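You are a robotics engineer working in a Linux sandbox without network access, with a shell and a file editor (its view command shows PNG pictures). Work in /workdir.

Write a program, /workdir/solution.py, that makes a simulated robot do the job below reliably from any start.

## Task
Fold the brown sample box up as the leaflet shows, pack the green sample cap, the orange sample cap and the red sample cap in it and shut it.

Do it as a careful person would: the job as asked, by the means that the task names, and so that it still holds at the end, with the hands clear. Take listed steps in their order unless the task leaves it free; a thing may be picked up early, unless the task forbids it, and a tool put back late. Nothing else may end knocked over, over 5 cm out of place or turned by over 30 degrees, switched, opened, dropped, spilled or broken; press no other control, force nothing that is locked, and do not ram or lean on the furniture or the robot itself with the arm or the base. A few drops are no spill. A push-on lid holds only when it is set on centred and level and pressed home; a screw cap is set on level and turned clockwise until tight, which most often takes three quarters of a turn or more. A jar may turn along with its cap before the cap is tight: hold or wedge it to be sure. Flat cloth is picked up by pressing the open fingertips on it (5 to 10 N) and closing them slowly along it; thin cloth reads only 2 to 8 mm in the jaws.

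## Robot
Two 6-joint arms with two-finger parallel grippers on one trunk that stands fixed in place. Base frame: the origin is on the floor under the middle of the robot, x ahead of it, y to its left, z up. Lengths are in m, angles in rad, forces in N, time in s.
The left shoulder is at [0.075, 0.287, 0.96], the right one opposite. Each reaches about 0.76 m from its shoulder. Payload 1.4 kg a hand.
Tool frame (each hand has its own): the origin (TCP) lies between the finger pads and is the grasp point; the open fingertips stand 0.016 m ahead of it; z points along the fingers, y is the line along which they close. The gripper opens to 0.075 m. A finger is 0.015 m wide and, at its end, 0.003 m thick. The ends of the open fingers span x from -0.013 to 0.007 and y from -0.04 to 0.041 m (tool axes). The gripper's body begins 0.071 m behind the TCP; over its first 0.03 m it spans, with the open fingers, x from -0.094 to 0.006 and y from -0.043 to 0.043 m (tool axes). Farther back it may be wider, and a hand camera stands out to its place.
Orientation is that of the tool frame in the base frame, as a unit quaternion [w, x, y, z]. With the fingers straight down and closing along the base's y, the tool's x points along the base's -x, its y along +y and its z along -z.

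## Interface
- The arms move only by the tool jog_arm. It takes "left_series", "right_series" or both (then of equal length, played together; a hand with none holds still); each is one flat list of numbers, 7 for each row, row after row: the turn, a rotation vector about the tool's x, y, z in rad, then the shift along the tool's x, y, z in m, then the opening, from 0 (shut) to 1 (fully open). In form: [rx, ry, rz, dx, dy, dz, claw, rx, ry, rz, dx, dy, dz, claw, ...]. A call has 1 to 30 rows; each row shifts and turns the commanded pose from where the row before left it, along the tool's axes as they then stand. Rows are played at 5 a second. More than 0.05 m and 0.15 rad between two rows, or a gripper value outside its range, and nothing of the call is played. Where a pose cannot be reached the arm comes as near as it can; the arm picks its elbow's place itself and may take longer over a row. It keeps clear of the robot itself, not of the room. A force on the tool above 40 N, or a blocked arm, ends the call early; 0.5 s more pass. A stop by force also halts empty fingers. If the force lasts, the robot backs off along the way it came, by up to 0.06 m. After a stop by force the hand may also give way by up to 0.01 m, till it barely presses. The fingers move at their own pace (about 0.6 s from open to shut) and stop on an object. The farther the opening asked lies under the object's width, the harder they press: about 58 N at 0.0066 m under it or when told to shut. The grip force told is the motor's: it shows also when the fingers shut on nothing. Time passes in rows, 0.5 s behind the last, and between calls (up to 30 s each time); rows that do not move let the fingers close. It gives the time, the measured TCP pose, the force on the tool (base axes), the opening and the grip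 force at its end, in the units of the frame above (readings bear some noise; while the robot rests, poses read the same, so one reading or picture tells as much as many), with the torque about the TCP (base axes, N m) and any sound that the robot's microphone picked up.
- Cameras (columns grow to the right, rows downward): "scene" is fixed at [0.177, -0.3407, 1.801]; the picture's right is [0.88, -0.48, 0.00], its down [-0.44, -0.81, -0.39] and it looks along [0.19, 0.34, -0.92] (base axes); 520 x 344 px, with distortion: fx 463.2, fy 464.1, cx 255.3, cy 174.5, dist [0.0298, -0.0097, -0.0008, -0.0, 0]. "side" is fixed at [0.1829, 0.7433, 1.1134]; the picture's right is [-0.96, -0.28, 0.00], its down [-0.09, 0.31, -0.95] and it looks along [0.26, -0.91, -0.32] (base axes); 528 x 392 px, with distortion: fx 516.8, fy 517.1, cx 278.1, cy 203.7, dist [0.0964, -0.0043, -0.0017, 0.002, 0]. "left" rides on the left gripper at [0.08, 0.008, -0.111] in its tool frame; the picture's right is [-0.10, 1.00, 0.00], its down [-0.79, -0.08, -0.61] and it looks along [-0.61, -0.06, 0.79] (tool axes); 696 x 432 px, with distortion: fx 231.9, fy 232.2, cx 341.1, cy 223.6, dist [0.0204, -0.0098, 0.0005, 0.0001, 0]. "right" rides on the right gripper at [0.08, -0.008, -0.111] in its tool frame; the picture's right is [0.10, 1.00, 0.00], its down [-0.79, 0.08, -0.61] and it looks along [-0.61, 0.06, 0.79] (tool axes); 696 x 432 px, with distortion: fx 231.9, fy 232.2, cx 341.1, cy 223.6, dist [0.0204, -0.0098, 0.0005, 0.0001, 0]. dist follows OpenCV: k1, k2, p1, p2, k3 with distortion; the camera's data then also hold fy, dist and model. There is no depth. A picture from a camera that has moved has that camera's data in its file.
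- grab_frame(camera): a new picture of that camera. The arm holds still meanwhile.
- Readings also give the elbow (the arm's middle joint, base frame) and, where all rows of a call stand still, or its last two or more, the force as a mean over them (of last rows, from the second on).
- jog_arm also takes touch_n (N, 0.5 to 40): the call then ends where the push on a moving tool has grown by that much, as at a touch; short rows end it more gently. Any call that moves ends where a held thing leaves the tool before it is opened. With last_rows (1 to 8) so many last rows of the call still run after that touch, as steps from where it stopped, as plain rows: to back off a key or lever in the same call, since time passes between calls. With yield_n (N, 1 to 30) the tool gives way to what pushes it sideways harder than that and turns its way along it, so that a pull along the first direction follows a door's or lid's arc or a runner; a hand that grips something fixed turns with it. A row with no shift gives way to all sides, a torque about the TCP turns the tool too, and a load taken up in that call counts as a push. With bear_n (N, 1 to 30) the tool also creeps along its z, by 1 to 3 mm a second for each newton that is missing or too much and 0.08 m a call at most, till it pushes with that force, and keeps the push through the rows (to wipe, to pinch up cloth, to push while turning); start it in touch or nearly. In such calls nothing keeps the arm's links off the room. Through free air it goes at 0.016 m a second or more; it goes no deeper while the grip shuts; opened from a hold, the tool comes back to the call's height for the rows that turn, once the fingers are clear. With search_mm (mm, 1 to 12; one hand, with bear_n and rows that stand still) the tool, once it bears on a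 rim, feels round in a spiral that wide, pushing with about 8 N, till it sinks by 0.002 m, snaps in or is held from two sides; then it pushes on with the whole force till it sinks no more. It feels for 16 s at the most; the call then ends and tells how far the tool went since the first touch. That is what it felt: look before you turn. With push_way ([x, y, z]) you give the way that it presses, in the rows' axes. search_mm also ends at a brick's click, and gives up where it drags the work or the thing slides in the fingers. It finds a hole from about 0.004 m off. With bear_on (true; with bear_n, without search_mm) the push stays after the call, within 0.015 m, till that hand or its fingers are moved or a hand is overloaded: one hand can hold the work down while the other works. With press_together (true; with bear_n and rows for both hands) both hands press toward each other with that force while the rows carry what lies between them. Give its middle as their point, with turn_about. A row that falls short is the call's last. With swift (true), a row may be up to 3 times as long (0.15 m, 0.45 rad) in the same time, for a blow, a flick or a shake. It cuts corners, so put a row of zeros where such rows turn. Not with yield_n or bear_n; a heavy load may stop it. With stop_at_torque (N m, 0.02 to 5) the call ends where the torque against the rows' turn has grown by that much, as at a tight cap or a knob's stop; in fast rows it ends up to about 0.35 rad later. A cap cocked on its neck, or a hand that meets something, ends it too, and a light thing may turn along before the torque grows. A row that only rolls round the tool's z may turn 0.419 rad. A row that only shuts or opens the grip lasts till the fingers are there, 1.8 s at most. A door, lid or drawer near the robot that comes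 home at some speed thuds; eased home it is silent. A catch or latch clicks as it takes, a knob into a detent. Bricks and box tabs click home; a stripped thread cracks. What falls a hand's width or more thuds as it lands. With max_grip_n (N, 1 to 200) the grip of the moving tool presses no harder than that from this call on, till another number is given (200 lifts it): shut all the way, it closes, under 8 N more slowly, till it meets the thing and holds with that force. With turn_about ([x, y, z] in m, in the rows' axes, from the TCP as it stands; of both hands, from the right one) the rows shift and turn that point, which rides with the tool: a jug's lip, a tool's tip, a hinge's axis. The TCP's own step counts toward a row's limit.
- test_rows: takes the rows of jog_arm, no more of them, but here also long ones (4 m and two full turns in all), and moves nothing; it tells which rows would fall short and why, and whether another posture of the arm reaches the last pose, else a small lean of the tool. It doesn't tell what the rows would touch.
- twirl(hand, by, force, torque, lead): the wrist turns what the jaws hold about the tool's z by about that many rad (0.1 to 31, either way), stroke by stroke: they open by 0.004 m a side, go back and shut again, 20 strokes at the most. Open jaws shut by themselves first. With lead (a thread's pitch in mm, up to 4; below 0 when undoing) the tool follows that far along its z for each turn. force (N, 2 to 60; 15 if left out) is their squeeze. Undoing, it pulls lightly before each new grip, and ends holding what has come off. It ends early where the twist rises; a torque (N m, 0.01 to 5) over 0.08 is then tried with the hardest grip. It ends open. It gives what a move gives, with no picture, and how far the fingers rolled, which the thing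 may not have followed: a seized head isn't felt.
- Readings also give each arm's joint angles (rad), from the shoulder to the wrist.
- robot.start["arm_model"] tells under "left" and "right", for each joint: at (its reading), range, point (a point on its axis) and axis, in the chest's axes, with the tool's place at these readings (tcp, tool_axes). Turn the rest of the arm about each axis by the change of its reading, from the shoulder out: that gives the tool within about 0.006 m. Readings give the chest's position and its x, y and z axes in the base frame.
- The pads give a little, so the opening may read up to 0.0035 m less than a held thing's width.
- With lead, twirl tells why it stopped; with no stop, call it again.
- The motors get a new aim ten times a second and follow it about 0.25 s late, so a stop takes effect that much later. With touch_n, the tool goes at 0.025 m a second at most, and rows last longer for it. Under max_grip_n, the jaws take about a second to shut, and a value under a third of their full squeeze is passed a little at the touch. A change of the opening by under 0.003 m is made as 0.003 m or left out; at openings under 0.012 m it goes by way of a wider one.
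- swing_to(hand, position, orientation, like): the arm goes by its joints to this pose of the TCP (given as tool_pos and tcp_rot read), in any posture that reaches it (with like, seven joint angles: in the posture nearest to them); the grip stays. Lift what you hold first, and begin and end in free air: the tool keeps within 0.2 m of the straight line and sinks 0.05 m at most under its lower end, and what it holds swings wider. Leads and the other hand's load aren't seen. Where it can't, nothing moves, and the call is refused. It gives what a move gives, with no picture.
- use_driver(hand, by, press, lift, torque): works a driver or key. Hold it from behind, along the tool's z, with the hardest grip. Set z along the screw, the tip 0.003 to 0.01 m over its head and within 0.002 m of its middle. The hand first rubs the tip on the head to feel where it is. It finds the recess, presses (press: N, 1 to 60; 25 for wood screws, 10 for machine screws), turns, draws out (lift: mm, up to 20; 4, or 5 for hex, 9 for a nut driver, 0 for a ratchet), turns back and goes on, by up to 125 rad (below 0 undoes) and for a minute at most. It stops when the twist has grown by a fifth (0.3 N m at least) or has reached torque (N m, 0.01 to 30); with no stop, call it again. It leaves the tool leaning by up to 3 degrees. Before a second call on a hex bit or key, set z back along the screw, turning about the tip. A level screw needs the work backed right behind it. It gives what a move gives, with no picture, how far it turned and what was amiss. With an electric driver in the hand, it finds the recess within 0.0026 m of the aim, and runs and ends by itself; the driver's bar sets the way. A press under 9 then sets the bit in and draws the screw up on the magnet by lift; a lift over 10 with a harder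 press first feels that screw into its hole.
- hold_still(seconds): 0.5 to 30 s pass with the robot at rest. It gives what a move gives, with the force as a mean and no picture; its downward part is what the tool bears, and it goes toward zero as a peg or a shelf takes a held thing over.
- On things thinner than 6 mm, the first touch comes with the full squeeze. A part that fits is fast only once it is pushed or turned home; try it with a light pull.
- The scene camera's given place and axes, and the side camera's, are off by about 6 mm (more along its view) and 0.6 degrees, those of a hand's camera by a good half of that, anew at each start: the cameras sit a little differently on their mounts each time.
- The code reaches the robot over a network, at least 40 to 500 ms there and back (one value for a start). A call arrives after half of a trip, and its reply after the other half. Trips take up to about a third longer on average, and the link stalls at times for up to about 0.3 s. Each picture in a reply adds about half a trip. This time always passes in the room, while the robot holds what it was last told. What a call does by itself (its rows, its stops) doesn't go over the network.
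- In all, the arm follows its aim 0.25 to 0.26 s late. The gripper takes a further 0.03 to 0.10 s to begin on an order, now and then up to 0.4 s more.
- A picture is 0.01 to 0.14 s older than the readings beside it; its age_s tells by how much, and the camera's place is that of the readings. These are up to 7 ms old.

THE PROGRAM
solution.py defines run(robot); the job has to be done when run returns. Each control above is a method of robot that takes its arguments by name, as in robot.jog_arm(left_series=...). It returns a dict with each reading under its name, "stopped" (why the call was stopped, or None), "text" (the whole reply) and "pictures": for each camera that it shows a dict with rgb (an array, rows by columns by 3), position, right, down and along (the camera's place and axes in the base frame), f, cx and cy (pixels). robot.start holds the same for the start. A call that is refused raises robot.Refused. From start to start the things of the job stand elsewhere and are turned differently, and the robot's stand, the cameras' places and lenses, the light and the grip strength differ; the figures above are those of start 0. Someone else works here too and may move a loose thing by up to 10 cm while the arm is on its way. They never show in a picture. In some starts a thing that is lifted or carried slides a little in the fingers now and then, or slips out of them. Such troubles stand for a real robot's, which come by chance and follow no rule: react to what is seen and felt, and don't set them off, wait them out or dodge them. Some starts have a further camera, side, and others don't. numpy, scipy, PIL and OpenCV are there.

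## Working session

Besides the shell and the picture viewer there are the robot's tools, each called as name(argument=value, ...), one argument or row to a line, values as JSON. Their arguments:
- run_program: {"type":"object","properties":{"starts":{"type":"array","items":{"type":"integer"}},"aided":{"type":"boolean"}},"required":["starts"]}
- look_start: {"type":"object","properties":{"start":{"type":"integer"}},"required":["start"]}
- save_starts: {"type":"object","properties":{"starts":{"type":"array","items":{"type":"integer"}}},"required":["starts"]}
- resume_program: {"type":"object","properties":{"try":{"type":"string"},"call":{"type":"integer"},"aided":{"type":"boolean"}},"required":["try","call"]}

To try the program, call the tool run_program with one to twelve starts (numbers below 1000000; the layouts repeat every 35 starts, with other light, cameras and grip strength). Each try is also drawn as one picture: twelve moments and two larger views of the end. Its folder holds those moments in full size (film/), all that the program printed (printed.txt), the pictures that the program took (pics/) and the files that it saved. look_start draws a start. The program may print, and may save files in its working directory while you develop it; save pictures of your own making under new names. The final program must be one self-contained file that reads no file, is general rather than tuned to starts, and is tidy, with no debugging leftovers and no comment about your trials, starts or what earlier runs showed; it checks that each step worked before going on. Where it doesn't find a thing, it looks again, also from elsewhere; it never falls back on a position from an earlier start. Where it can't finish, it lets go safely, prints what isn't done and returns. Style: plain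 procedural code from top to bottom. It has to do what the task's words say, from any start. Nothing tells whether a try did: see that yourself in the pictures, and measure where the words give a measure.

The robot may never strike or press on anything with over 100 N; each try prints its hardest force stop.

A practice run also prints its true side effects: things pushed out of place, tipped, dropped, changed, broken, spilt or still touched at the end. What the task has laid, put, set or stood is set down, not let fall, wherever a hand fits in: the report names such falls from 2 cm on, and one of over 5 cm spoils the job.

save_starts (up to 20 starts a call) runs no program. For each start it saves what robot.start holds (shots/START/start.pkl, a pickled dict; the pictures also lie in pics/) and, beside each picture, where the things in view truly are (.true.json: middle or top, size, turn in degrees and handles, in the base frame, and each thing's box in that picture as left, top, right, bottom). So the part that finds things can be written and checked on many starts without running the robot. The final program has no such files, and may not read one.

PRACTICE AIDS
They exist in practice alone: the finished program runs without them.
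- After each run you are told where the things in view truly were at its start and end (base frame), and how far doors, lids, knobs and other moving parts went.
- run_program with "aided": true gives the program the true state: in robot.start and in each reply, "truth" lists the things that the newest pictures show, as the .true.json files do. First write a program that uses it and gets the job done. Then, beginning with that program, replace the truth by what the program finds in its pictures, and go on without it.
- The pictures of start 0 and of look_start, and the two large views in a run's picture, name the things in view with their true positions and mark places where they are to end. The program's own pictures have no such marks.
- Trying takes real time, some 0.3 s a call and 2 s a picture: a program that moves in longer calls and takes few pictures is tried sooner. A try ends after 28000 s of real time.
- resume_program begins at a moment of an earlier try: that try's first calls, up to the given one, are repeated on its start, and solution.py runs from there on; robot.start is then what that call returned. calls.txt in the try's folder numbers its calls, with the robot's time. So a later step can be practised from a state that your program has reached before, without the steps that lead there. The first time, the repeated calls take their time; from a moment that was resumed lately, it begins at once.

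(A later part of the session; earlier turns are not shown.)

```bash
cd /workdir; cat src/f_steps.py src/z_run.py src/dbg.py
```

```text
# ---------------------------------------------------------------- the steps

FRONTWARD, LIDWARD = (-1, 0), (1, 0)
FLEX = 0.0005  # how far a fingertip gives sideways, unseen by the joints, for each newton
# Where a hand lies low on the table beside the box, for each of the box's working places
LOW_ZONES = {"left side": [rectangle(-70, 130, -270, 0), rectangle(-155, 262, -200, 0)],
             "right side": [rectangle(-70, 130, 0, 270), rectangle(-155, 262, 0, 200)],
             "front": [rectangle(-285, 0, -80, 110)], "lid": [rectangle(0, 390, -100, 110)]}
ROUTE = ("right side", "left side", "right side", "front", "lid")
SLOTS = {"green": (-11, 59), "orange": (24, 0), "red": (-11, -59)}


def set_up():
    """Calibrates, finds the table and the caps, and chooses where the box is to lie for each step."""
    views = calibrate()
    map_table(views[1:])
    for colour in CAPS:
        NOW.caps[colour] = find_cap(views, colour)
        if NOW.caps[colour] is None:
            locate(colour)
    near, far, right = table_edges()
    left = {x: room((x, 0), (0, 1)) for x in (0.4, 0.44, 0.48)}
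    x, y = np.clip(far - 0.2, 0.395, 0.41), np.clip(right + 0.35, -0.05, 0.06)
    shift = np.clip(0.325 - min(left.values()), 0, 0.03)
    NOW.places = {"pivot": (np.clip(min(near + 0.15, far - 0.255), 0.33, 0.43), y / 2),
                  "right side": (x, 0.035, 194), "left side": (x, -0.035 - shift, 166),
                  "front": (np.clip(near + 0.19, 0.34, 0.42), y, 98),
                  "lid": (max(0.365, near + 0.13), np.clip(min(y, left[0.4] - 0.5), -0.14, 0), 98),
                  "right wing": (max(0.38, near + 0.13), 0.01, 225),
                  "left wing": (max(0.365, near + 0.13), np.clip(left[0.48] - 0.45, -0.13, -0.02), 135),
                  "flap": (max(0.375, near + 0.13), np.clip(left[0.44] - 0.38, -0.04, 0), 86)}


def fold_sides():
    """The blank is turned lid toward the robot, so that each hand has the other-named side next to it."""
    clear_way(ROUTE)
    for hand in HANDS[::-1]:
        goal = NOW.places[hand + " side"]
        if hand == "right":
            achieve("turn the blank round", lambda: lies_at(*goal), lambda: drag_stroke(goal, NOW.places["pivot"]), 14)
        bring(goal)
        out = (0, -SIDE[hand])
        stand_up(hand, OTHER[hand] + " side", (20, out[1] * 101.5), out, 41, slide=70)


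def fold_ear(hand, name):
    """Grips an ear from above and twists it in, its tip lifted over the slots, while the other hand holds the base."""
    side, end = SIDE[OTHER[hand]], PANELS[name][2][0]
    hinge = np.array([end * 63.2, side * (101.5 + 22.5 * cos(NOW.box[OTHER[hand] + " side"]))])

    def pose(angle, pitch):
        way, lift = np.array([end * cos(angle), -side * sin(angle)]), min(angle, 90) / 30
        heading = NOW.box["yaw"] + np.degrees(np.arctan2(way[1], way[0]))
        return spot(*hinge + 33 * way, 23 + lift), facing(heading, pitch + lift)

    def arc(option):
        return [pose(angle, option[1]) for angle in np.linspace(option[0], 147, 10)]

    options = [(start, pitch) for start in np.arange(max(0, NOW.box[name]), 120, 3) for pitch in (0, 3, 6, 9)]
    start, pitch = first_reachable(hand, sorted(options, key=sum), arc)
    press(OTHER[hand], spot(0, -side * 54, 3), leaning(180, -5, side * 27), 9)
    take(hand, pose((start + NOW.box[name]) / 2, pitch)[0], pose(start, pitch)[1], 40, alone=False)
    go(hand, *[to(*step) for step in arc((start, pitch))[1:]], turn_step=0.14, hold=2)
    check_card(hand)
    wait(8)
    go(hand, *[to(*pose(angle, pitch)) for angle in np.linspace(147, 87, 4)], turn_step=0.14)
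    leave(hand)
    lift_off(OTHER[hand])
    NOW.box[name] = 87


def fold_ears():
    for hand in HANDS[::-1]:
        for name in (OTHER[hand] + " front ear", OTHER[hand] + " back ear"):
            bring(NOW.places[OTHER[hand] + " side"])
            achieve("fold the " + name, lambda: NOW.box[name] > 50, lambda: fold_ear(hand, name), 4, {name: (-30, 100)})
            NOW.box[name] = 87


def on_front(front, top, far, off=0.0, v=0.0):
    """A place on the straight inner wall: far from its crease, and off its outer face."""
    angle = front + top
    return spot(-66.7 - 41 * cos(front) - (6.8 + far) * cos(angle) - off * sin(angle), v,
                1.5 + 41 * sin(front) + (6.8 + far) * sin(angle) - off * cos(angle))


def hold_for_front():
    press("left", spot(25, -25, 3), leaning(-110, -38, -8), 16)


def raise_front():
    """Takes the inner wall and lifts the whole front by it, pulling inward so that the base crease takes the bend."""
    def way(front, force):
        top = 20 - front / 10
        return to(on_front(front, top, 15, v=12), astride(FRONTWARD, 18, front + top - 90),
                  push=force * along(sin(front), 0, cos(front)))

    start_crease("right", ["top", "inner"], (-111, 10), FRONTWARD, 43.5, (0, 20))
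    hold_for_front()
    fork("right", (-66.7, 12), FRONTWARD, 88, 66, 18, alone=False)
    go("right", *[way(front, 3.5) for front in np.linspace(12, 93, 8)], hold=2)
    wait(6)
    go("right", *[way(front, 0) for front in np.linspace(90, 55, 4)])
    leave("right", back=0.045)
    lift_off("left")
    NOW.box.update(front=52, top=16)


def roll_front():
    """One finger rolls the inner wall over and down; the jaws squeeze both walls together and press the tabs home."""
    def way(at, lean, opening, push=None):
        return to(at, astride(FRONTWARD, 12, -lean), opening, push, finger(FRONTWARD, -1, opening + 3, 5))

    def over(front, top, lean, opening, force, off=3):
        return way(on_front(front, top, 27, off), lean, opening, force * along(sin(front + top), 0, cos(front + top)))

    def inside(z, opening, lean=0):
        return way(spot(opening - 66.7, 0, z), lean, opening)

    hold_for_front()
    front, top = NOW.box["front"], NOW.box["top"] + NOW.box["inner"]
    if top < 70:
        first = over(front, top, 50, 45, 0, off=14)
        come("right", dict(first, at=first["at"] + along(-0.02, 0, 0.04)), alone=False)
        go("right", first, hold=2)
        go("right", over(front + 3, top + 4, 50, 45, 0), over(72, top + 6, 48, 45, 1.5), over(90, top + 9, 45, 45, 3),
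           over(90, 60, 38, 45, 4.5), over(90, 75, 30, 42, 5), over(90, 90, 22, 40, 4), step=0.01, hold=0)
    else:
        hover("right", way(spot(-70, 0, 52), 35, 43), over=0, alone=False)
        go("right", way(spot(-50, 0, 54), 30, 43, along(2, 0, 0)), way(spot(-31, 0, 48), 24, 41, along(2, 0, -1)), step=0.01)
    servo({"right": [inside(36, 35, 12), inside(28, 33, 4), inside(21, 31), inside(16, 29), inside(15, 27)]}, 14, step=0.008)
    go("right", *[inside(14, opening) for opening in (23, 19, 15, 10)], step=0.008)
    go("right", to(gap=0))
    go("right", to(), max_grip_n=12)
    for force in (12, 20, 26, 32):
        go("right", to(push=-force * UP), push_step=3, hold=2)
        if "click" in NOW.sounds:
            break
    go("right", to(push=np.zeros(3)), hold=0)
    leave("right", 35, 0.06)
    press("right", spot(-62, 0, 45), astride(FRONTWARD, 12, 0), 22, alone=False)
    lift_off("right")
    lift_off("left")


def fold_front():
    clear_way(ROUTE[3:])
    bring(NOW.places["front"])
    achieve("raise the front wall", lambda: NOW.box["front"] > 35, raise_front, 3, {"front": (0, 90), "top": (0, 60)})
    achieve("roll the front wall over and lock it", lambda: NOW.box["front"] > 82, roll_front, 5,
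            {"front": (30, 94), "top": (0, 92)},
            ({}, dict(front=89, top=89, inner=91), dict(front=52, top=54, inner=63)))
    NOW.box.update(front=89, top=89, inner=91)


def on_lid(back, lid, far, off=0.0, v=0.0):
    """A place on the lid: far from its crease, and off its inner face."""
    angle = back + lid
    return spot(66.6 + 41 * cos(back) + far * cos(angle) - off * sin(angle), v,
                1.5 + 41 * sin(back) + far * sin(angle) + off * cos(angle))


def behind_lid(back, lid, opening=0, force=None):
    """A left fingertip against the lid's outside. While the lid is low, that is near its free edge."""
    angle = back + lid
    far = np.interp(angle, (30, 85), (132 if NOW.box["flap"] < 30 else 90, 66))
    lean = np.interp(angle, (30, 90, 138, 147, 153), (62, 48, 45, 39, 35))
    push = None if force is None else force * along(-sin(angle), 0, cos(angle))
    return to(on_lid(back, lid, far, -1.5), astride(LIDWARD, max(2, 14 - angle / 8), -lean), opening, push,
              finger(LIDWARD, -1, opening + 3, 4))


def behind_back(back, lean):
    """The open left jaws, one fingertip against the back wall's outside and the other over the lid."""
    return to(on_lid(back, 0, -11, -3), astride(LIDWARD, 2, -lean), 72, point=finger(LIDWARD, 1, 75, 4))


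def hold_front_wall():
    press("right", spot(-62.5, 0, 44), leaning(-90, 35, -10), 15)
    go("right", to(push=along(2.5, 0, -15)))


def get_behind(first):
    """The left hand comes in from behind the box."""
    come("left", dict(first, at=first["at"] + along(0.055, 0, 0.08)), alone=False)
    go("left", to(first["at"] + along(0.045, 0, 0.007)), first, step=0.015)


def prop_lid():
    """Tips the box by one of its sides, so that a left finger gets under the flat lid."""
    def pose(tilt, side):
        edge, tip = spot(-68, 0), about(along(0, -1, 0), tilt)
        return edge + tip @ (spot(15, side * 102, 22) - edge), tip @ facing(NOW.box["yaw"])

    side = first_reachable("right", (1, -1), lambda s: [pose(10, s), (pose(0, s)[0] + 0.06 * UP, pose(0, s)[1])])
    take("right", *pose(0, side))
    go("right", to(*pose(10, side)), turn_step=0.04, hold=2)
    check_card("right")
    get_behind(behind_lid(4, 0))
    go("right", to(*pose(4, side)), turn_step=0.04, hold=2)
    leave("right", back=0.06)


def push_lid_upright(back, lid):
    go("left", *[behind_lid(angle, max(lid, 0), force=1) for angle in np.linspace(back, 90, 8)], step=0.015)


def draw_back(hand, u):
    aim = ARM[hand].aim
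    go(hand, to(aim["at"] + along(u / 1000, 0, 0.02), push=np.zeros(3)), hold=0)


def raise_lid():
    """The lid is the lever: the crease under the back wall bears most, and takes the bend."""
    back, lid = NOW.box["back"], NOW.box["lid"]
    lying = back + lid < 16
    if lying:
        prop_lid()
    press("right", spot(8, -35, 3), leaning(-90, 33), 15, alone=not lying)
    if not lying:
        get_behind(behind_lid(back - 12, lid))
    push_lid_upright(max(back, 8), lid)
    go("left", behind_lid(90, 7, force=1.5))
    wait(8)
    go("left", *[behind_lid(angle, 0, force=0) for angle in (80, 65, 50, 35)], step=0.015)
    draw_back("left", 50)
    lift_off("right")
    NOW.box["back"] = 48


def fold_back():
    """Caps on the lid's side are first brought round to the front, while the way over the box is still open."""
    ahead = (GRID - spot(0, 0)[:2]) @ along(1, 0, 0)[:2]
    for colour in CAPS:
        if in_box(flat(NOW.caps[colour]))[0] > 30:
            move_cap(colour, best_place(colour, -np.maximum(*map(reach_map, HANDS)) - (ahead > -0.03)))
    clear_way(("lid", "right wing", "left wing", "flap", "lid"), back=48)
    survey()
    bring(NOW.places["lid"])
    achieve("raise the back wall", lambda: NOW.box["back"] > 33, raise_lid, 5, {"back": (0, 90), "lid": (-10, 50)})


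def fold_on_lid(hand, name, grips, top):
    """Takes a wing or the flap by its faces, turns it to top degrees and eases it back. A grip is a place on the blank
    and the slant, toward the hand's own side, from which the fingers come down along the lid."""
    def pose(angle, u, v, slant):
        place, turn = panel_frames({**NOW.box, name: angle})[name]
        x, z = flat([sin(slant), SIDE[hand] * cos(slant)]), flat([-cos(slant), SIDE[hand] * sin(slant)])
        return place + turn @ (u, v, 0) / 1000, turn @ np.array([x, np.cross(z, x), z]).T

    def arc(grip):
        return [pose(angle, *grip) for angle in np.linspace(NOW.box[name], top, 11)]

    grip = first_reachable(hand, grips, arc)
    if name == "flap":
        hold_front_wall()
    else:
        press(OTHER[hand], spot(-20, 0, 3), facing(SIDE[hand] * 30, 10, SIDE[hand] * 10), 12)
    take(hand, *arc(grip)[0], 40, 0.085, alone=False)
    go(hand, *[to(*step) for step in arc(grip)[1:]], turn_step=0.14, hold=2)
    check_card(hand)
    wait(8)
    go(hand, *[to(*pose(angle, *grip)) for angle in np.linspace(top, top * KEPT, 4)], turn_step=0.14)
    leave(hand)
    lift_off(OTHER[hand])
    NOW.box[name] = top * KEPT


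def fold_wings():
    """Each hand folds the wing that lies next to it; the left one then folds the flap."""
    jobs = [(hand + " wing", hand, OTHER[hand] + " wing", [(196, -SIDE[hand] * 117, slant) for slant in (27, 22, 32, 17)], 153)
            for hand in HANDS[::-1]]
    jobs.append(("flap", "left", "flap", [(248, v, slant) for v in (0, 45) for slant in (-30, -38, -46, -54)], 100))
    for place, hand, name, grips, top in jobs:
        bring(NOW.places[place])
        achieve("fold the " + name, lambda: NOW.box[name] > top * KEPT - 16, lambda: fold_on_lid(hand, name, grips, top),
                4, {name: (0, 110), "back": (22, 70)})


def is_packed(views, colour):
    inside = footprint([np.array([spot(u, v) for u, v in rectangle(-60, 60, -98, 98)])])
    return sum((from_above(view, cap_colours(view)[colour], CAP_HEIGHT) * inside).sum() for view in views) > 220


def pack():
    """The slots are filled from near to far, so that the broad side of the fingers faces the empty part of the box."""
    bring(NOW.places["lid"])
    loose = CAPS
    for _ in range(3):
        for colour in loose:
            move_cap(colour, spot(*SLOTS[colour])[:2], wrap(NOW.box["yaw"] - 90))
            views = survey()
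        loose = [colour for colour in CAPS if not is_packed(views, colour)]
        if not loose:
            return
        for colour in loose:
            locate(colour)
    raise Trouble("the caps don't all lie in the box")


def lower_lid():
    """Stands the back wall up and bends the lid over it. A lid bent before mustn't meet the ears on the way."""
    back, lid = NOW.box["back"], max(NOW.box["lid"], 2)
    hold_front_wall()
    if lid < 25:
        get_behind(behind_lid(back - 14, lid))
        push_lid_upright(back, lid)
        go("left", behind_lid(90, lid, 72, 1.5), hold=3)
        servo({"left": [behind_lid(90, angle, 72) for angle in np.linspace(lid, 57, 5)[1:]]}, 4.5, step=0.012)
    else:
        get_behind(behind_back(back - 8, 62))
        servo({"left": [behind_back(back, lean) for back, lean in ((60, 62), (70, 62), (80, 58), (88, 50), (90, 42))]},
              8, step=0.012)
    go("left", dict(behind_back(90, 35), push=along(-1.5, 0, -3.5)), step=0.012, hold=3)


def over_corner(lid, flap, force=0.0):
    """The right jaws astride the lid's front corner: the steered fingertip on the flap, the other over the lid."""
    at = on_lid(90, lid, 123 + 22 * cos(flap) + 1.5 * sin(flap), 22 * sin(flap) - 1.5 * cos(flap))
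    return to(at + along(FLEX * force, 0, 0), astride(FRONTWARD, 12, 49 - lid), 38, along(force, 0, -force / 2),
              finger(FRONTWARD, 1, 38, 5))


def backstop(force):
    return to(behind_back(90, 35)["at"] - along(FLEX * force, 0, 0), push=along(-force, 0, 0))


def tuck_flap():
    """Bends the flap in, a little farther each time, until it goes down behind the front wall."""
    go("right", to(push=np.zeros(3)), to(spot(-80, 0, 62)), to(spot(-115, 0, 80)), to(spot(-110, 0, 125)), hold=0)
    go("right", over_corner(56, 20), over_corner(61, 35), hold=3)
    settle("right", tries=1)
    path = ((63, 45, 0), (64, 57, 1), (65, 70, 2.5), (66, 85, 4.5), (68, 94, 6))
    move({"left": [backstop(max(2, force)) for *_, force in path], "right": [over_corner(*step) for step in path]}, step=0.005)
    for flap in range(100, 125, 6):
        above, below = (over_corner(lid, flap, 6.5) for lid in (70, 78))
        del above["push"], below["push"]
        servo({"left": [to()] * 2, "right": [above] * 2}, 11, step=0.005, hold=2)
        go("right", below, step=0.005, hold=3)
        short = in_box(where("right")[0]) - in_box(below["at"])
        if short[2] < 4 and short[0] > -7:
            return
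    raise Trouble("the flap doesn't get past the front wall")


def close_lid():
    if not lies_at(*NOW.places["lid"], near=0.025, degrees=9):
        bring(NOW.places["lid"])
    lower_lid()
    tuck_flap()
    level = astride(FRONTWARD, 12, 3)
    move({"left": [backstop(4), backstop(3)],
          "right": [to(spot(-61, 0, 60), level, push=along(1, 0, -3)), to(spot(-63, 0, 44.5), push=-9 * UP)]}, step=0.006, hold=2)
    wait(8)
    draw_back("left", 60)
    lift_off("right")


def shut():
    achieve("shut the lid", lambda: NOW.box["back"] > 80 and NOW.box["back"] + NOW.box["lid"] > 173, close_lid, 5,
            {"back": (22, 94), "lid": (-10, 100)}, ({}, dict(back=88, lid=94, flap=84), dict(back=55, lid=55, flap=57)))


STEPS = (("finding the things", set_up), ("the sides", fold_sides), ("the ears", fold_ears),
         ("the front wall", fold_front), ("the back wall", fold_back), ("the wings and the flap", fold_wings),
         ("packing the caps", pack), ("shutting the lid", shut))


def begin(robot):
    NOW.robot, NOW.reply = robot, robot.start
    for hand, arm in ARM.items():
        arm.error, arm.friction = np.zeros(17), np.array([JOINT_FRICTION, JOINT_FRICTION])
        arm.aim = dict(gap=gap(hand), point=fingertip())
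        rebase(hand)
        aim_here(hand)


def run(robot):
    begin(robot)
    for done, (_, step) in enumerate(STEPS):
        try:
            step()
        except (Trouble, robot.Refused) as trouble:
            print(f"Stopped: {trouble}. Not done: {', '.join(name for name, _ in STEPS[done:])}.")
            back_off()
            return
    rest(*HANDS)
    print("The box is folded, packed and shut.")

# ======================= development hooks (never in the final file)
import sys, pickle, time, traceback, copy, os
np.set_printoptions(precision=4, suppress=True, linewidth=250)
OUT=open('out.txt','w')
def P(*a): print(*a,file=OUT,flush=True)
NAMES={'left side':'left side','right side':'right side','left front ear':'left front ear','right front ear':'right front ear','left back ear':'left back ear','right back ear':'right back ear','front wall':'front','wall top':'top','inner wall':'inner','back wall':'back','lid':'lid','lid flap':'flap','left lid wing':'left wing','right lid wing':'right wing'}
SH={'left side':'LS','right side':'RS','left front ear':'LFE','right front ear':'RFE','left back ear':'LBE','right back ear':'RBE','front':'FW','top':'WT','inner':'IW','back':'BW','lid':'lid','flap':'LF','left wing':'LW','right wing':'RW'}
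PIV={'front wall':(-66.7,0),'back wall':(66.6,0),'left side':(0,101.5),'right side':(0,-101.5)}
DB=SimpleNamespace(truth={},calls=0,n=0,t0=time.time(),off=np.zeros(3),last='',save=True,base='')
def truth_of(T):
    A=[];Bb=[];d={}
    for t in T:
        n=t['name'][17:]
        if t['name']=='brown sample box': A.append((0,0));Bb.append(t['centre'][:2]); d['z']=t['centre'][2]*1e3-741; d['tilt']=t['tilt']
        if n in PIV: A.append(PIV[n]);Bb.append(t['pivot'][:2])
        if n in NAMES and 'now' in t: d[NAMES[n]]=t['now']
    if len(A)>1:
        A=np.array(A)/1e3;Bb=np.array(Bb); a=A-A.mean(0);b=Bb-Bb.mean(0)
        y=np.degrees(np.arctan2((a[:,0]*b[:,1]-a[:,1]*b[:,0]).sum(),(a*b).sum())); c=Bb.mean(0)-about(UP,y)[:2,:2]@A.mean(0); d.update(x=c[0],y=c[1],yaw=y)
    caps=[t['centre'] for t in T if t['name']=='sample cap']
    if caps: d['caps']=caps
    return d
class Spy:
    def __init__(s,r): s.r=r; s.start=r.start; s.Refused=r.Refused
    def __getattr__(s,k):
        f=getattr(s.r,k)
        def g(**kw):
            r=f(**kw); DB.calls+=1; DB.prev=dict(DB.truth); DB.truth.update(truth_of(r.get('truth',[])))
            extra=[l for l in r['text'].split('\n') if l.strip() and not l.startswith(('left_','right_','t:','chest','left joints','right joints','stops so far'))]
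            if (extra or r['stopped']) and k!='grab_frame': P('  !!',r['t'],[e[:200] for e in extra])
            return r
        return g
def angles(d,ref=None,tol=1.5): return ' '.join(f'{SH[n]}{d[n]:.0f}' for n in SH if n in d and abs(d[n]-(ref or {}).get(n,0))>tol)
def caller():
    f=sys._getframe(2)
    while f.f_code.co_name in ('play','move','go','travel','servo','settle','_play','<lambda>'): f=f.f_back
    return f'{f.f_code.co_name}:{f.f_lineno-f.f_code.co_firstlineno}'
def true_in_box():
    T=DB.truth
    if not NOW.box or 'x' not in T: return ''
    p=in_box(np.array([T['x']+DB.off[0],T['y']+DB.off[1],0])); return f" box[{p[0]:.0f} {p[1]:.0f} {wrap(T['yaw']+DB.off[2]-NOW.box['yaw']):.1f}]"+(f" z{T['z']:.0f} tilt{T['tilt']}" if T.get('tilt') or T.get('z',0)>1.5 else '')
_play=play
def play(targets,**kw):
    try: _play(targets,**kw)
    finally:
        s=f"{caller():16s} t{NOW.reply['t']:.0f}"; v=lambda a: '['+' '.join(f'{x:.0f}' for x in a)+']'
        for h in targets:
            p=where(h)[0]; F=np.array(NOW.reply.get(h+'_mean force',NOW.reply[h+'_force']))
            if NOW.box: s+=f" {h[0]}{v(in_box(p))} e{v(in_box(p)-in_box(ARM[h].aim['at']))} w{gap(h):.0f} F{v(about(UP,-NOW.box['yaw'])@F)}"
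        P(s,angles(DB.truth,NOW.box)+true_in_box())
_take_view=take_view
def take_view(c):
    v=_take_view(c); DB.n+=1; v.n=DB.n
    if DB.save:
        os.makedirs('views',exist_ok=True)
        pickle.dump(dict({k:x for k,x in vars(v).items() if k not in('colours','warmth','card','light')},truth=dict(DB.truth),box=copy.deepcopy(NOW.box),t=NOW.reply['t'],off=DB.off),open(f'views/{DB.n:03d}.pkl','wb'))
    return v
_sight_blank=sight_blank
def sight_blank(view,box):
    ok=_sight_blank(view,box); P('sight',view.camera,ok,np.round((view.seen[0]-view.pose[0])*1e3,1),np.round(np.degrees(rotvec(view.seen[1]@view.pose[1].T)),2),np.round(view.apexes.ravel(),1)); return ok
_fit_arms=fit_arms
def fit_arms(views,box):
    t=time.time(); r=_fit_arms(views,box); T=DB.truth
    if 'x' in T: DB.off=np.array([NOW.box['x']-T['x'],NOW.box['y']-T['y'],wrap(NOW.box['yaw']-T['yaw'])])
    P('fit_arms',len(views),round(r,2),'off',np.round(DB.off*[1e3,1e3,1],1),f'{time.time()-t:.1f}s')
    if len(views)>9:
        for h in HANDS: e=ARM[h].error; P('  ',h,np.round(np.degrees(e[:6]),1),np.round(e[6:9]*1e3,1),np.round(np.degrees(e[9:11]),1),np.round(e[11:14]*1e3,1),np.round(np.degrees(e[14:]),2))
        tr=rot(np.radians(NOW.box['yaw']-box['yaw'])*UP); E=[]
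        for v in views:
            p=flat([NOW.box['x'],NOW.box['y']])+tr@(v.seen[0]-flat([box['x'],box['y']])); w=rotvec(tr@v.seen[1]@v.pose[1].T); tcp=true_pose(v.camera,v.q,ARM[v.camera].error)[0]
            E.append(np.r_[(p-v.pose[0]+np.cross(w,tcp-p))*1e3,np.degrees(w)])
        P('   rms at tcp',np.round(np.sqrt(np.mean(np.square(E),0)),2),'max',np.round(np.abs(E).max(0),2))
    return r
def dump(tag):
    os.makedirs('states',exist_ok=True)
    pickle.dump(dict(now={k:v for k,v in vars(NOW).items() if k not in('robot','reply')},arm={h:vars(a) for h,a in ARM.items()},truth=DB.truth,off=DB.off,calls=DB.calls,n=DB.n),open(f'states/{DB.calls:04d}.pkl','wb'))
    P(f'## state {DB.calls} t{NOW.reply["t"]:.0f} real{time.time()-DB.t0:.0f} {tag}')
def diffs(box):
    T=DB.truth
    return ' '.join(f'{SH[n]}{box[n]:.0f}'+(f'({T[n]:.0f})' if n in T and abs(T[n]-box[n])>2.5 else '') for n in SH if abs(box[n])>2.5 or abs(T.get(n,0))>2.5)
_measure=measure
def measure(views,*a):
    t=time.time(); r=_measure(views,*a); P(f'  measure v{views[0].n} hits{r.hits} share{r.share:.2f} {time.time()-t:.1f}s',diffs(r.box)); return r
_survey=survey
def survey(*a,**k):
    r=_survey(*a,**k); b=NOW.box; P(f"SURVEY {b['x']:.3f} {b['y']:.3f} {b['yaw']%360:.1f}",diffs(b)+true_in_box()); dump('survey'); return r
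_find_cap=find_cap
def find_cap(views,colour):
    r=_find_cap(views,colour); C=np.array(DB.truth.get('caps',[[0,0,0]]))[:,:2]+DB.off[:2]
    P('  cap',colour,len(views),r,'' if r is None else np.round((r-C[np.argmin(np.linalg.norm(C-r,axis=1))])*1e3,1)); return r
_move_cap=move_cap
def move_cap(colour,goal,*a):
    P('MOVE CAP',colour,NOW.caps[colour],'->',goal); _move_cap(colour,goal,*a); dump('cap')
_print=print
def print(*a,**k):
    _print(*a,**k)
    if 'file' not in k: P('PRINT',*a)
def wrap_step(name,step):
    def f():
        dump('step '+name); step()
        if step is set_up: P('places',{k:np.round(v,3).tolist() for k,v in NOW.places.items()},'edges',np.round(table_edges(),3),'caps',NOW.caps)
    return name,f
ALL=STEPS; STEPS=tuple(wrap_step(*s) for s in STEPS); _run=run
def resume(robot,run_no):
    """loads the state saved at this call"""
    import glob
    folder=glob.glob(f'/workdir/runs/{run_no}*')[0]; S=pickle.load(open(folder+f'/states/{RESUME_CALL:04d}.pkl','rb'))
    NOW.robot,NOW.reply=Spy(robot),robot.start; vars(NOW).update(S['now'])
    for h in HANDS: vars(ARM[h]).update(S['arm'][h])
    DB.truth,DB.off,DB.calls,DB.n=S['truth'],S['off'],S['calls'],S['n']; DB.truth.update(truth_of(robot.start.get('truth',[])))
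def guarded(f):
    try: f()
    except Exception: P(traceback.format_exc()); _print(traceback.format_exc()[-600:])
    dump('end')
def run(robot):
    DB.truth=truth_of(robot.start.get('truth',[])); guarded(lambda:_run(Spy(robot)))
```

```bash
cd /workdir; for s in 49 51 67 77; do echo "=== $s"; grep -n "PRINT" runs/067_start$s/out.txt | cut -c1-200; done; grep -n "MOVE CAP" runs/067_start49/out.txt
```

```text
=== 49
160:PRINT fold the left side: the right hand isn't holding the card
440:PRINT green cap: it doesn't get down to its place
466:PRINT green cap: the fingers don't get down beside it
480:PRINT green cap: the right hand isn't holding the cap, or holds card with it
497:PRINT green cap: the right hand isn't holding the cap, or holds card with it
516:PRINT green cap: the right hand isn't holding the cap, or holds card with it
535:PRINT green cap: it doesn't get down to its place
554:PRINT green cap: a move was cut short (stopped in row 6 (right hand): the force on the tool passed its limit at 44 N (the readings are from after the stop); the commanded pose is now the measured 
570:PRINT green cap: the fingers don't get down beside it
584:PRINT green cap: the fingers don't get down beside it
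592:PRINT Stopped: couldn't move the green cap. Not done: the back wall, the wings and the flap, packing the caps, shutting the lid.
=== 51
509:PRINT green cap: it doesn't get down to its place
776:PRINT The box is folded, packed and shut.
=== 67
459:PRINT green cap: it doesn't get down to its place
473:PRINT green cap: the right hand isn't holding the cap, or holds card with it
500:PRINT green cap: the fingers don't get down beside it
787:PRINT The box is folded, packed and shut.
=== 77
67:PRINT orange cap: the right hand isn't holding the cap, or holds card with it
334:PRINT red cap: it doesn't get down to its place
715:PRINT red cap: the fingers don't get down beside it
727:PRINT red cap: the fingers don't get down beside it
784:PRINT The box is folded, packed and shut.
46:MOVE CAP green [0.4547 0.1134] -> [0.24 0.46]
59:MOVE CAP orange [ 0.2785 -0.2903] -> [ 0.548 -0.384]
72:MOVE CAP red [ 0.4676 -0.3592] -> [ 0.464 -0.392]
429:MOVE CAP green [0.2389 0.4614] -> [ 0.252 -0.184]
459:MOVE CAP green [ 0.2535 -0.1821] -> [ 0.272 -0.296]
```

```bash
cd /workdir; sed -n 420,470p runs/067_start49/out.txt | cut -c1-230; echo; sed -n 495,535p runs/067_start51/out.txt | cut -c1-230
```

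```text
press:3          t885 r[-63 6 43] e[-1 6 -2] w0 F[1 1 27] RS89 LFE90 RFE90 LBE85 RBE86 FW90 WT90 IW89 box[-2 0 -0.1]
lift_off:1       t888 r[-59 -6 123] e[3 -6 3] w0 F[0 1 -2] RS89 LFE90 RFE90 LBE85 RBE86 FW89 WT91 IW88 box[-2 0 -0.1]
lift_off:1       t890 l[13 -29 89] e[-12 -4 11] w0 F[-0 0 -1] RS89 LFE90 RFE90 LBE85 RBE86 FW89 WT91 IW88 box[-2 1 -0.3]
rise:5           t891 l[17 -25 107] e[-8 0 7] w0 F[1 -0 -1] RS89 LFE90 RFE90 LBE85 RBE86 FW89 WT91 IW88 box[-2 1 -0.3]
survey:12        t894 l[191 34 132] e[6 3 2] w0 F[-2 -2 0] r[-107 66 135] e[5 -2 5] w0 F[1 -3 1] RS89 LFE90 RFE90 LBE85 RBE86 FW89 WT91 IW88 box[-2 1 -0.4]
  measure v65 hits494 share0.96 1.2s LS89 RS91 LFE87(90) RFE87 LBE87 RBE88 FW89 WT88(91) IW-0(88)
SURVEY 0.354 -0.049 97.2 LS89 RS91 LFE87(90) RFE87 LBE87 RBE88 FW89 WT88(91) IW-0(88) box[-1 0 -0.4]
## state 393 t894 real1652 survey
## state 393 t894 real1652 step the back wall
MOVE CAP green [0.2389 0.4614] -> [ 0.252 -0.184]
come:3           t900 l[520 60 98] e[-1 10 9] w75 F[-0 1 2] r[-275 120 171] e[3 0 1] w0 F[1 -0 -2] RS89 LFE90 RFE90 LBE85 RBE86 WT91 IW88 box[-1 0 -0.4]
carry_cap:3      t902 l[523 56 87] e[2 6 8] w75 F[0 -1 2] RS89 LFE90 RFE90 LBE85 RBE86 WT91 IW88 box[-1 0 -0.4]
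  cap green 1 [0.2401 0.4609] [3.4 1.6]
carry_cap:8      t904 l[525 54 43] e[5 5 8] w75 F[1 0 2] RS89 LFE90 RFE90 LBE85 RBE86 WT91 IW88 box[-1 0 -0.4]
carry_cap:9      t906 l[527 43 38] e[7 -6 3] w75 F[-1 3 1] RS89 LFE90 RFE90 LBE85 RBE86 WT91 IW88 box[-1 0 -0.4]
carry_cap:10     t908 l[520 50 8] e[-1 1 -1] w75 F[0 -1 2] RS89 LFE90 RFE90 LBE85 RBE86 WT91 IW88 box[-1 0 -0.4]
carry_cap:13     t911 l[520 50 7] e[-0 1 -2] w57 F[-1 0 2] RS89 LFE90 RFE90 LBE85 RBE86 WT91 IW88 box[-1 0 -0.4]
carry_cap:15     t920 l[-116 125 54] e[5 7 -9] w57 F[7 2 1] RS89 LFE90 RFE90 LBE96 RBE86 WT91 IW88 box[-129 0 40.2]
carry_cap:17     t922 l[-125 119 59] e[-4 2 -4] w57 F[-7 -2 -0] RS89 LFE90 RFE90 RBE86 WT91 IW88 box[-130 -1 40.7]
carry_cap:18     t925 l[-125 120 42] e[-4 2 31] w57 F[-0 -1 13] RS89 LFE90 RFE90 LBE91 RBE86 WT91 IW88 box[-130 -1 40.8]
PRINT green cap: it doesn't get down to its place
back_off:9       t927 l[-127 119 43] e[-2 -1 32] w57 F[1 -2 14] RS89 LFE90 RFE90 LBE93 RBE86 WT91 IW88 box[-130 -1 40.9]
back_off:11      t928 l[-120 126 6] e[6 5 -5] w75 F[0 -1 5] RS89 LFE90 RFE90 RBE86 WT91 IW88 box[-131 -1 40.7]
leave:2          t930 l[-126 123 57] e[-2 3 6] w75 F[0 -0 -2] RS89 LFE90 RFE90 RBE86 WT91 IW88 box[-131 -1 40.7]
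rise:5           t932 l[-129 120 101] e[-5 -0 1] w75 F[0 -0 -1] RS89 LFE90 RFE90 RBE86 WT91 IW88 box[-131 -1 40.7]
locate:6         t936 l[347 20 180] e[3 -1 10] w75 F[-1 -3 1] r[-227 95 169] e[4 2 -1] w75 F[-1 4 -1] RS89 LFE90 RFE90 RBE86 WT91 IW88 box[-130 -1 40.8]
  cap green 3 [ 0.2488 -0.1773] [0.  8.4]
come:3           t941 r[-114 122 94] e[-0 2 5] w75 F[-0 -3 0] l[357 36 179] e[-0 -4 9] w75 F[-2 -3 1] RS89 LFE90 RFE90 RBE86 WT91 IW88 box[-131 -1 40.7]
carry_cap:3      t943 r[-112 121 78] e[2 1 -1] w75 F[-0 -0 2] RS89 LFE90 RFE90 RBE86 WT91 IW88 box[-131 -1 40.7]
  cap green 1 [ 0.2498 -0.191 ] [ 1.  -5.3]
carry_cap:8      t946 r[-126 122 35] e[1 1 -0] w75 F[1 0 2] RS89 LFE90 RFE90 RBE86 WT91 IW88 box[-131 -1 40.7]
carry_cap:9      t948 r[-127 119 38] e[1 -1 3] w75 F[1 -3 -1] RS89 LFE90 RFE90 RBE86 WT91 IW88 box[-131 -1 40.7]
carry_cap:10     t950 r[-129 119 10] e[-1 -2 1] w75 F[1 -0 2] RS89 LFE90 RFE90 RBE86 WT91 IW88 box[-131 0 40.9]
carry_cap:13     t954 r[-128 119 8] e[-0 -1 -1] w55 F[0 0 2] RS89 LFE90 RFE90 LBE83 RBE86 WT91 IW88 box[-135 5 41.0]
carry_cap:15     t959 r[-121 120 62] e[-0 2 -1] w55 F[0 3 -0] RS89 LFE90 RFE90 LBE82 RBE86 WT91 IW88 box[-136 6 41.2]
carry_cap:17     t960 r[-120 112 68] e[1 -6 5] w55 F[1 -2 -1] RS89 LFE90 RFE90 LBE82 RBE86 WT91 IW88 box[-136 6 41.1]
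carry_cap:18     t963 r[-119 116 12] e[2 -2 1] w55 F[-1 -0 2] RS89 LFE90 RFE90 LBE82 RBE86 WT91 IW88 box[-136 6 41.2]
carry_cap:23     t966 r[-119 108 91] e[2 -9 0] w65 F[1 1 -1] RS89 LFE90 RFE90 LBE82 RBE86 WT91 IW88 box[-136 6 41.0]
## state 423 t966 real1773 cap
MOVE CAP green [ 0.2535 -0.1821] -> [ 0.272 -0.296]
come:3           t967 r[-118 116 89] e[2 0 -0] w74 F[-1 2 0] l[358 37 178] e[1 -3 8] w75 F[-0 -3 0] RS89 LFE90 RFE90 LBE82 RBE86 WT91 IW88 box[-136 6 41.0]
carry_cap:3      t969 r[-119 119 80] e[0 3 1] w74 F[-0 0 1] RS89 LFE90 RFE90 LBE82 RBE86 WT91 IW88 box[-136 6 41.0]
  cap green 1 [ 0.2588 -0.1706] [2.1 0.1]
carry_cap:8      t972 r[-109 111 36] e[-0 1 1] w74 F[-1 -0 2] RS89 LFE90 RFE90 LBE82 RBE86 WT91 IW88 box[-136 6 41.0]
carry_cap:9      t974 r[-110 112 33] e[-2 3 -2] w74 F[-1 2 1] RS89 LFE90 RFE90 LBE82 RBE86 WT91 IW88 box[-136 6 41.0]
carry_cap:10     t976 r[-106 114 16] e[2 5 7] w74 F[1 0 13] RS89 LFE90 RFE90 LBE82 RBE86 WT91 IW88 box[-136 6 41.0]
PRINT green cap: the fingers don't get down beside it
back_off:11      t977 l[358 40 179] e[0 3 1] w75 F[2 3 -2] RS89 LFE90 RFE90 LBE82 RBE86 WT91 IW88 box[-136 6 41.0]
leave:2          t979 l[353 36 223] e[-4 -3 5] w75 F[1 -0 -2] RS89 LFE90 RFE90 LBE82 RBE86 WT91 IW88 box[-136 6 41.0]
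back_off:11      t980 r[-106 115 16] e[-0 1 -1] w74 F[2 0 2] RS89 LFE90 RFE90 LBE82 RBE86 WT91 IW88 box[-136 6 41.0]
leave:2          t982 r[-105 99 60] e[1 -14 3] w74 F[2 1 -2] RS89 LFE90 RFE90 LBE82 RBE86 WT91 IW88 box[-136 6 41.1]

SURVEY 0.344 -0.044 97.8 LS89 RS90 LFE87 RFE87 LBE87(84) RBE88(85) FW89 WT54(91) IW91(88) box[0 -1 -0.1]
## state 456 t834 real1623 survey
## state 456 t834 real1623 step the back wall
MOVE CAP green [0.2396 0.46  ] -> [ 0.252 -0.176]
come:3           t839 l[514 34 94] e[0 -1 5] w75 F[0 -1 1] r[-284 110 174] e[-1 -3 4] w0 F[2 1 -2] LFE90 RFE90 LBE84 RBE85 WT91 IW88 LF0 box[0 -1 -0.1]
carry_cap:3      t840 l[515 34 85] e[2 -1 6] w75 F[-0 -0 2] LFE90 RFE90 LBE84 RBE85 WT91 IW88 LF0 box[0 -1 -0.1]
  cap green 1 [0.239  0.4591] [ 2.9 -0.4]
carry_cap:8      t842 l[516 34 40] e[4 -2 5] w75 F[-1 -1 2] LFE90 RFE90 LBE84 RBE85 WT91 IW88 LF0 box[0 -1 -0.1]
carry_cap:9      t843 l[514 37 35] e[2 2 0] w75 F[-0 -0 2] LFE90 RFE90 LBE84 RBE85 WT91 IW88 LF0 box[0 -1 -0.1]
carry_cap:10     t845 l[511 38 9] e[-1 2 0] w75 F[-0 -1 2] LFE90 RFE90 LBE84 RBE85 WT91 IW88 LF0 box[0 -1 -0.1]
carry_cap:13     t848 l[512 38 9] e[-1 2 0] w57 F[-1 -0 2] LFE90 RFE90 LBE84 RBE85 WT91 IW88 LF0 box[0 -1 -0.1]
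carry_cap:15     t856 l[-116 120 55] e[3 11 -8] w57 F[7 2 0] LFE90 RFE90 LBE84 RBE85 WT91 IW88 LF0 box[-41 7 14.5]
carry_cap:17     t857 l[-119 111 55] e[-0 1 -8] w57 F[-2 0 -1] LFE90 RFE90 LBE84 RBE85 WT91 IW88 LF0 box[-42 4 15.2]
carry_cap:18     t860 l[-121 116 21] e[-2 7 10] w57 F[-0 0 6] LFE90 RFE90 LBE84 RBE84 WT91 IW88 LF0 box[-36 -5 17.2]
PRINT green cap: it doesn't get down to its place
back_off:9       t861 l[-121 118 21] e[-1 2 10] w57 F[1 -0 8] LFE90 RFE90 LBE84 RBE84 WT91 IW88 LF0 box[-36 -5 17.2]
back_off:11      t862 l[-124 119 16] e[-4 3 5] w74 F[-0 0 5] LFE90 RFE90 LBE84 RBE84 WT91 IW88 LF0 box[-37 -6 19.2]
leave:2          t864 l[-119 117 44] e[1 1 -7] w74 F[-0 -0 -1] LFE90 RFE90 LBE84 RBE84 WT91 IW88 LF0 box[-36 -6 18.9]
rise:5           t865 l[-125 114 97] e[-5 -2 -3] w74 F[-0 -0 -1] LFE90 RFE90 LBE84 RBE84 WT91 IW88 LF0 box[-36 -6 18.9]
locate:6         t869 l[341 10 178] e[3 2 8] w74 F[-1 -3 1] r[-236 85 170] e[1 -2 0] w75 F[-1 4 -2] LFE90 RFE90 LBE84 RBE84 WT91 IW88 LF0 box[-36 -6 19.0]
  cap green 3 [ 0.2397 -0.1779] [-4.3  0.6]
come:3           t872 r[-119 125 93] e[-0 3 4] w75 F[-0 -3 0] l[353 27 176] e[2 0 6] w74 F[-2 -3 1] LFE90 RFE90 LBE84 RBE84 WT91 IW88 LF0 box[-36 -6 18.8]
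carry_cap:3      t874 r[-117 124 78] e[2 2 -1] w75 F[-1 -0 2] LFE90 RFE90 LBE84 RBE84 WT91 IW88 LF0 box[-36 -6 18.8]
  cap green 1 [ 0.2413 -0.1768] [-2.8  1.7]
carry_cap:8      t875 r[-115 122 35] e[3 2 0] w75 F[-1 -0 2] LFE90 RFE90 LBE84 RBE84 WT91 IW88 LF0 box[-36 -7 18.9]
carry_cap:9      t876 r[-117 121 34] e[1 1 -1] w75 F[1 -1 1] LFE90 RFE90 LBE84 RBE84 WT91 IW88 LF0 box[-35 -7 19.3]
carry_cap:10     t878 r[-120 124 8] e[-2 4 -1] w75 F[-0 -0 2] LFE90 RFE90 LBE84 RBE84 WT91 IW88 LF0 box[-33 -11 20.0]
carry_cap:13     t881 r[-120 123 7] e[-2 3 -2] w57 F[0 0 2] LFE90 RFE90 LBE84 RBE84 WT91 IW88 LF0 box[-33 -11 20.0]
carry_cap:15     t886 r[-120 107 64] e[-1 -2 1] w57 F[0 4 -0] LFE90 RFE90 LBE84 RBE84 WT91 IW88 LF0 box[-33 -13 20.4]
carry_cap:17     t887 r[-121 107 63] e[-2 -2 0] w57 F[1 1 1] LFE90 RFE90 LBE84 RBE84 WT91 IW88 LF0 box[-33 -13 20.4]
carry_cap:18     t889 r[-119 112 11] e[-1 3 -0] w57 F[0 -1 2] LFE90 RFE90 LBE84 RBE84 WT91 IW88 LF0 box[-33 -13 20.4]
carry_cap:23     t891 r[-115 98 96] e[3 -11 5] w66 F[-1 0 -2] LFE90 RFE90 LBE84 RBE84 WT91 IW88 LF0 box[-30 -18 22.0]
## state 486 t891 real1722 cap
MOVE CAP green [ 0.2495 -0.1769] -> [ 0.268 -0.268]
come:3           t893 r[-119 110 92] e[0 -2 3] w75 F[0 -3 0] l[353 28 175] e[3 1 5] w74 F[-1 -2 0] LFE90 RFE90 LBE84 RBE84 WT91 IW88 LF0 box[-30 -18 22.0]
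carry_cap:3      t895 r[-119 112 79] e[0 1 0] w75 F[0 -0 2] LFE90 RFE90 LBE84 RBE84 WT91 IW88 LF0 box[-30 -18 22.0]
  cap green 1 [ 0.249  -0.1761] [-3.   0.4]
carry_cap:8      t896 r[-118 115 35] e[-0 2 -0] w75 F[-1 -1 2] LFE90 RFE90 LBE84 RBE84 WT91 IW88 LF0 box[-30 -18 22.0]
carry_cap:9      t898 r[-118 112 35] e[-0 -1 -0] w75 F[-2 2 1] LFE90 RFE90 LBE84 RBE84 WT91 IW88 LF0 box[-30 -18 22.0]
carry_cap:10     t899 r[-118 112 9] e[1 -0 -0] w75 F[-1 -1 2] LFE90 RFE90 LBE84 RBE84 WT91 IW88 LF0 box[-30 -18 22.0]
carry_cap:13     t902 r[-118 112 8] e[1 -1 -1] w57 F[-1 -0 3] LFE90 RFE90 LBE84 RBE84 WT91 IW88 LF0 box[-30 -18 22.0]
```

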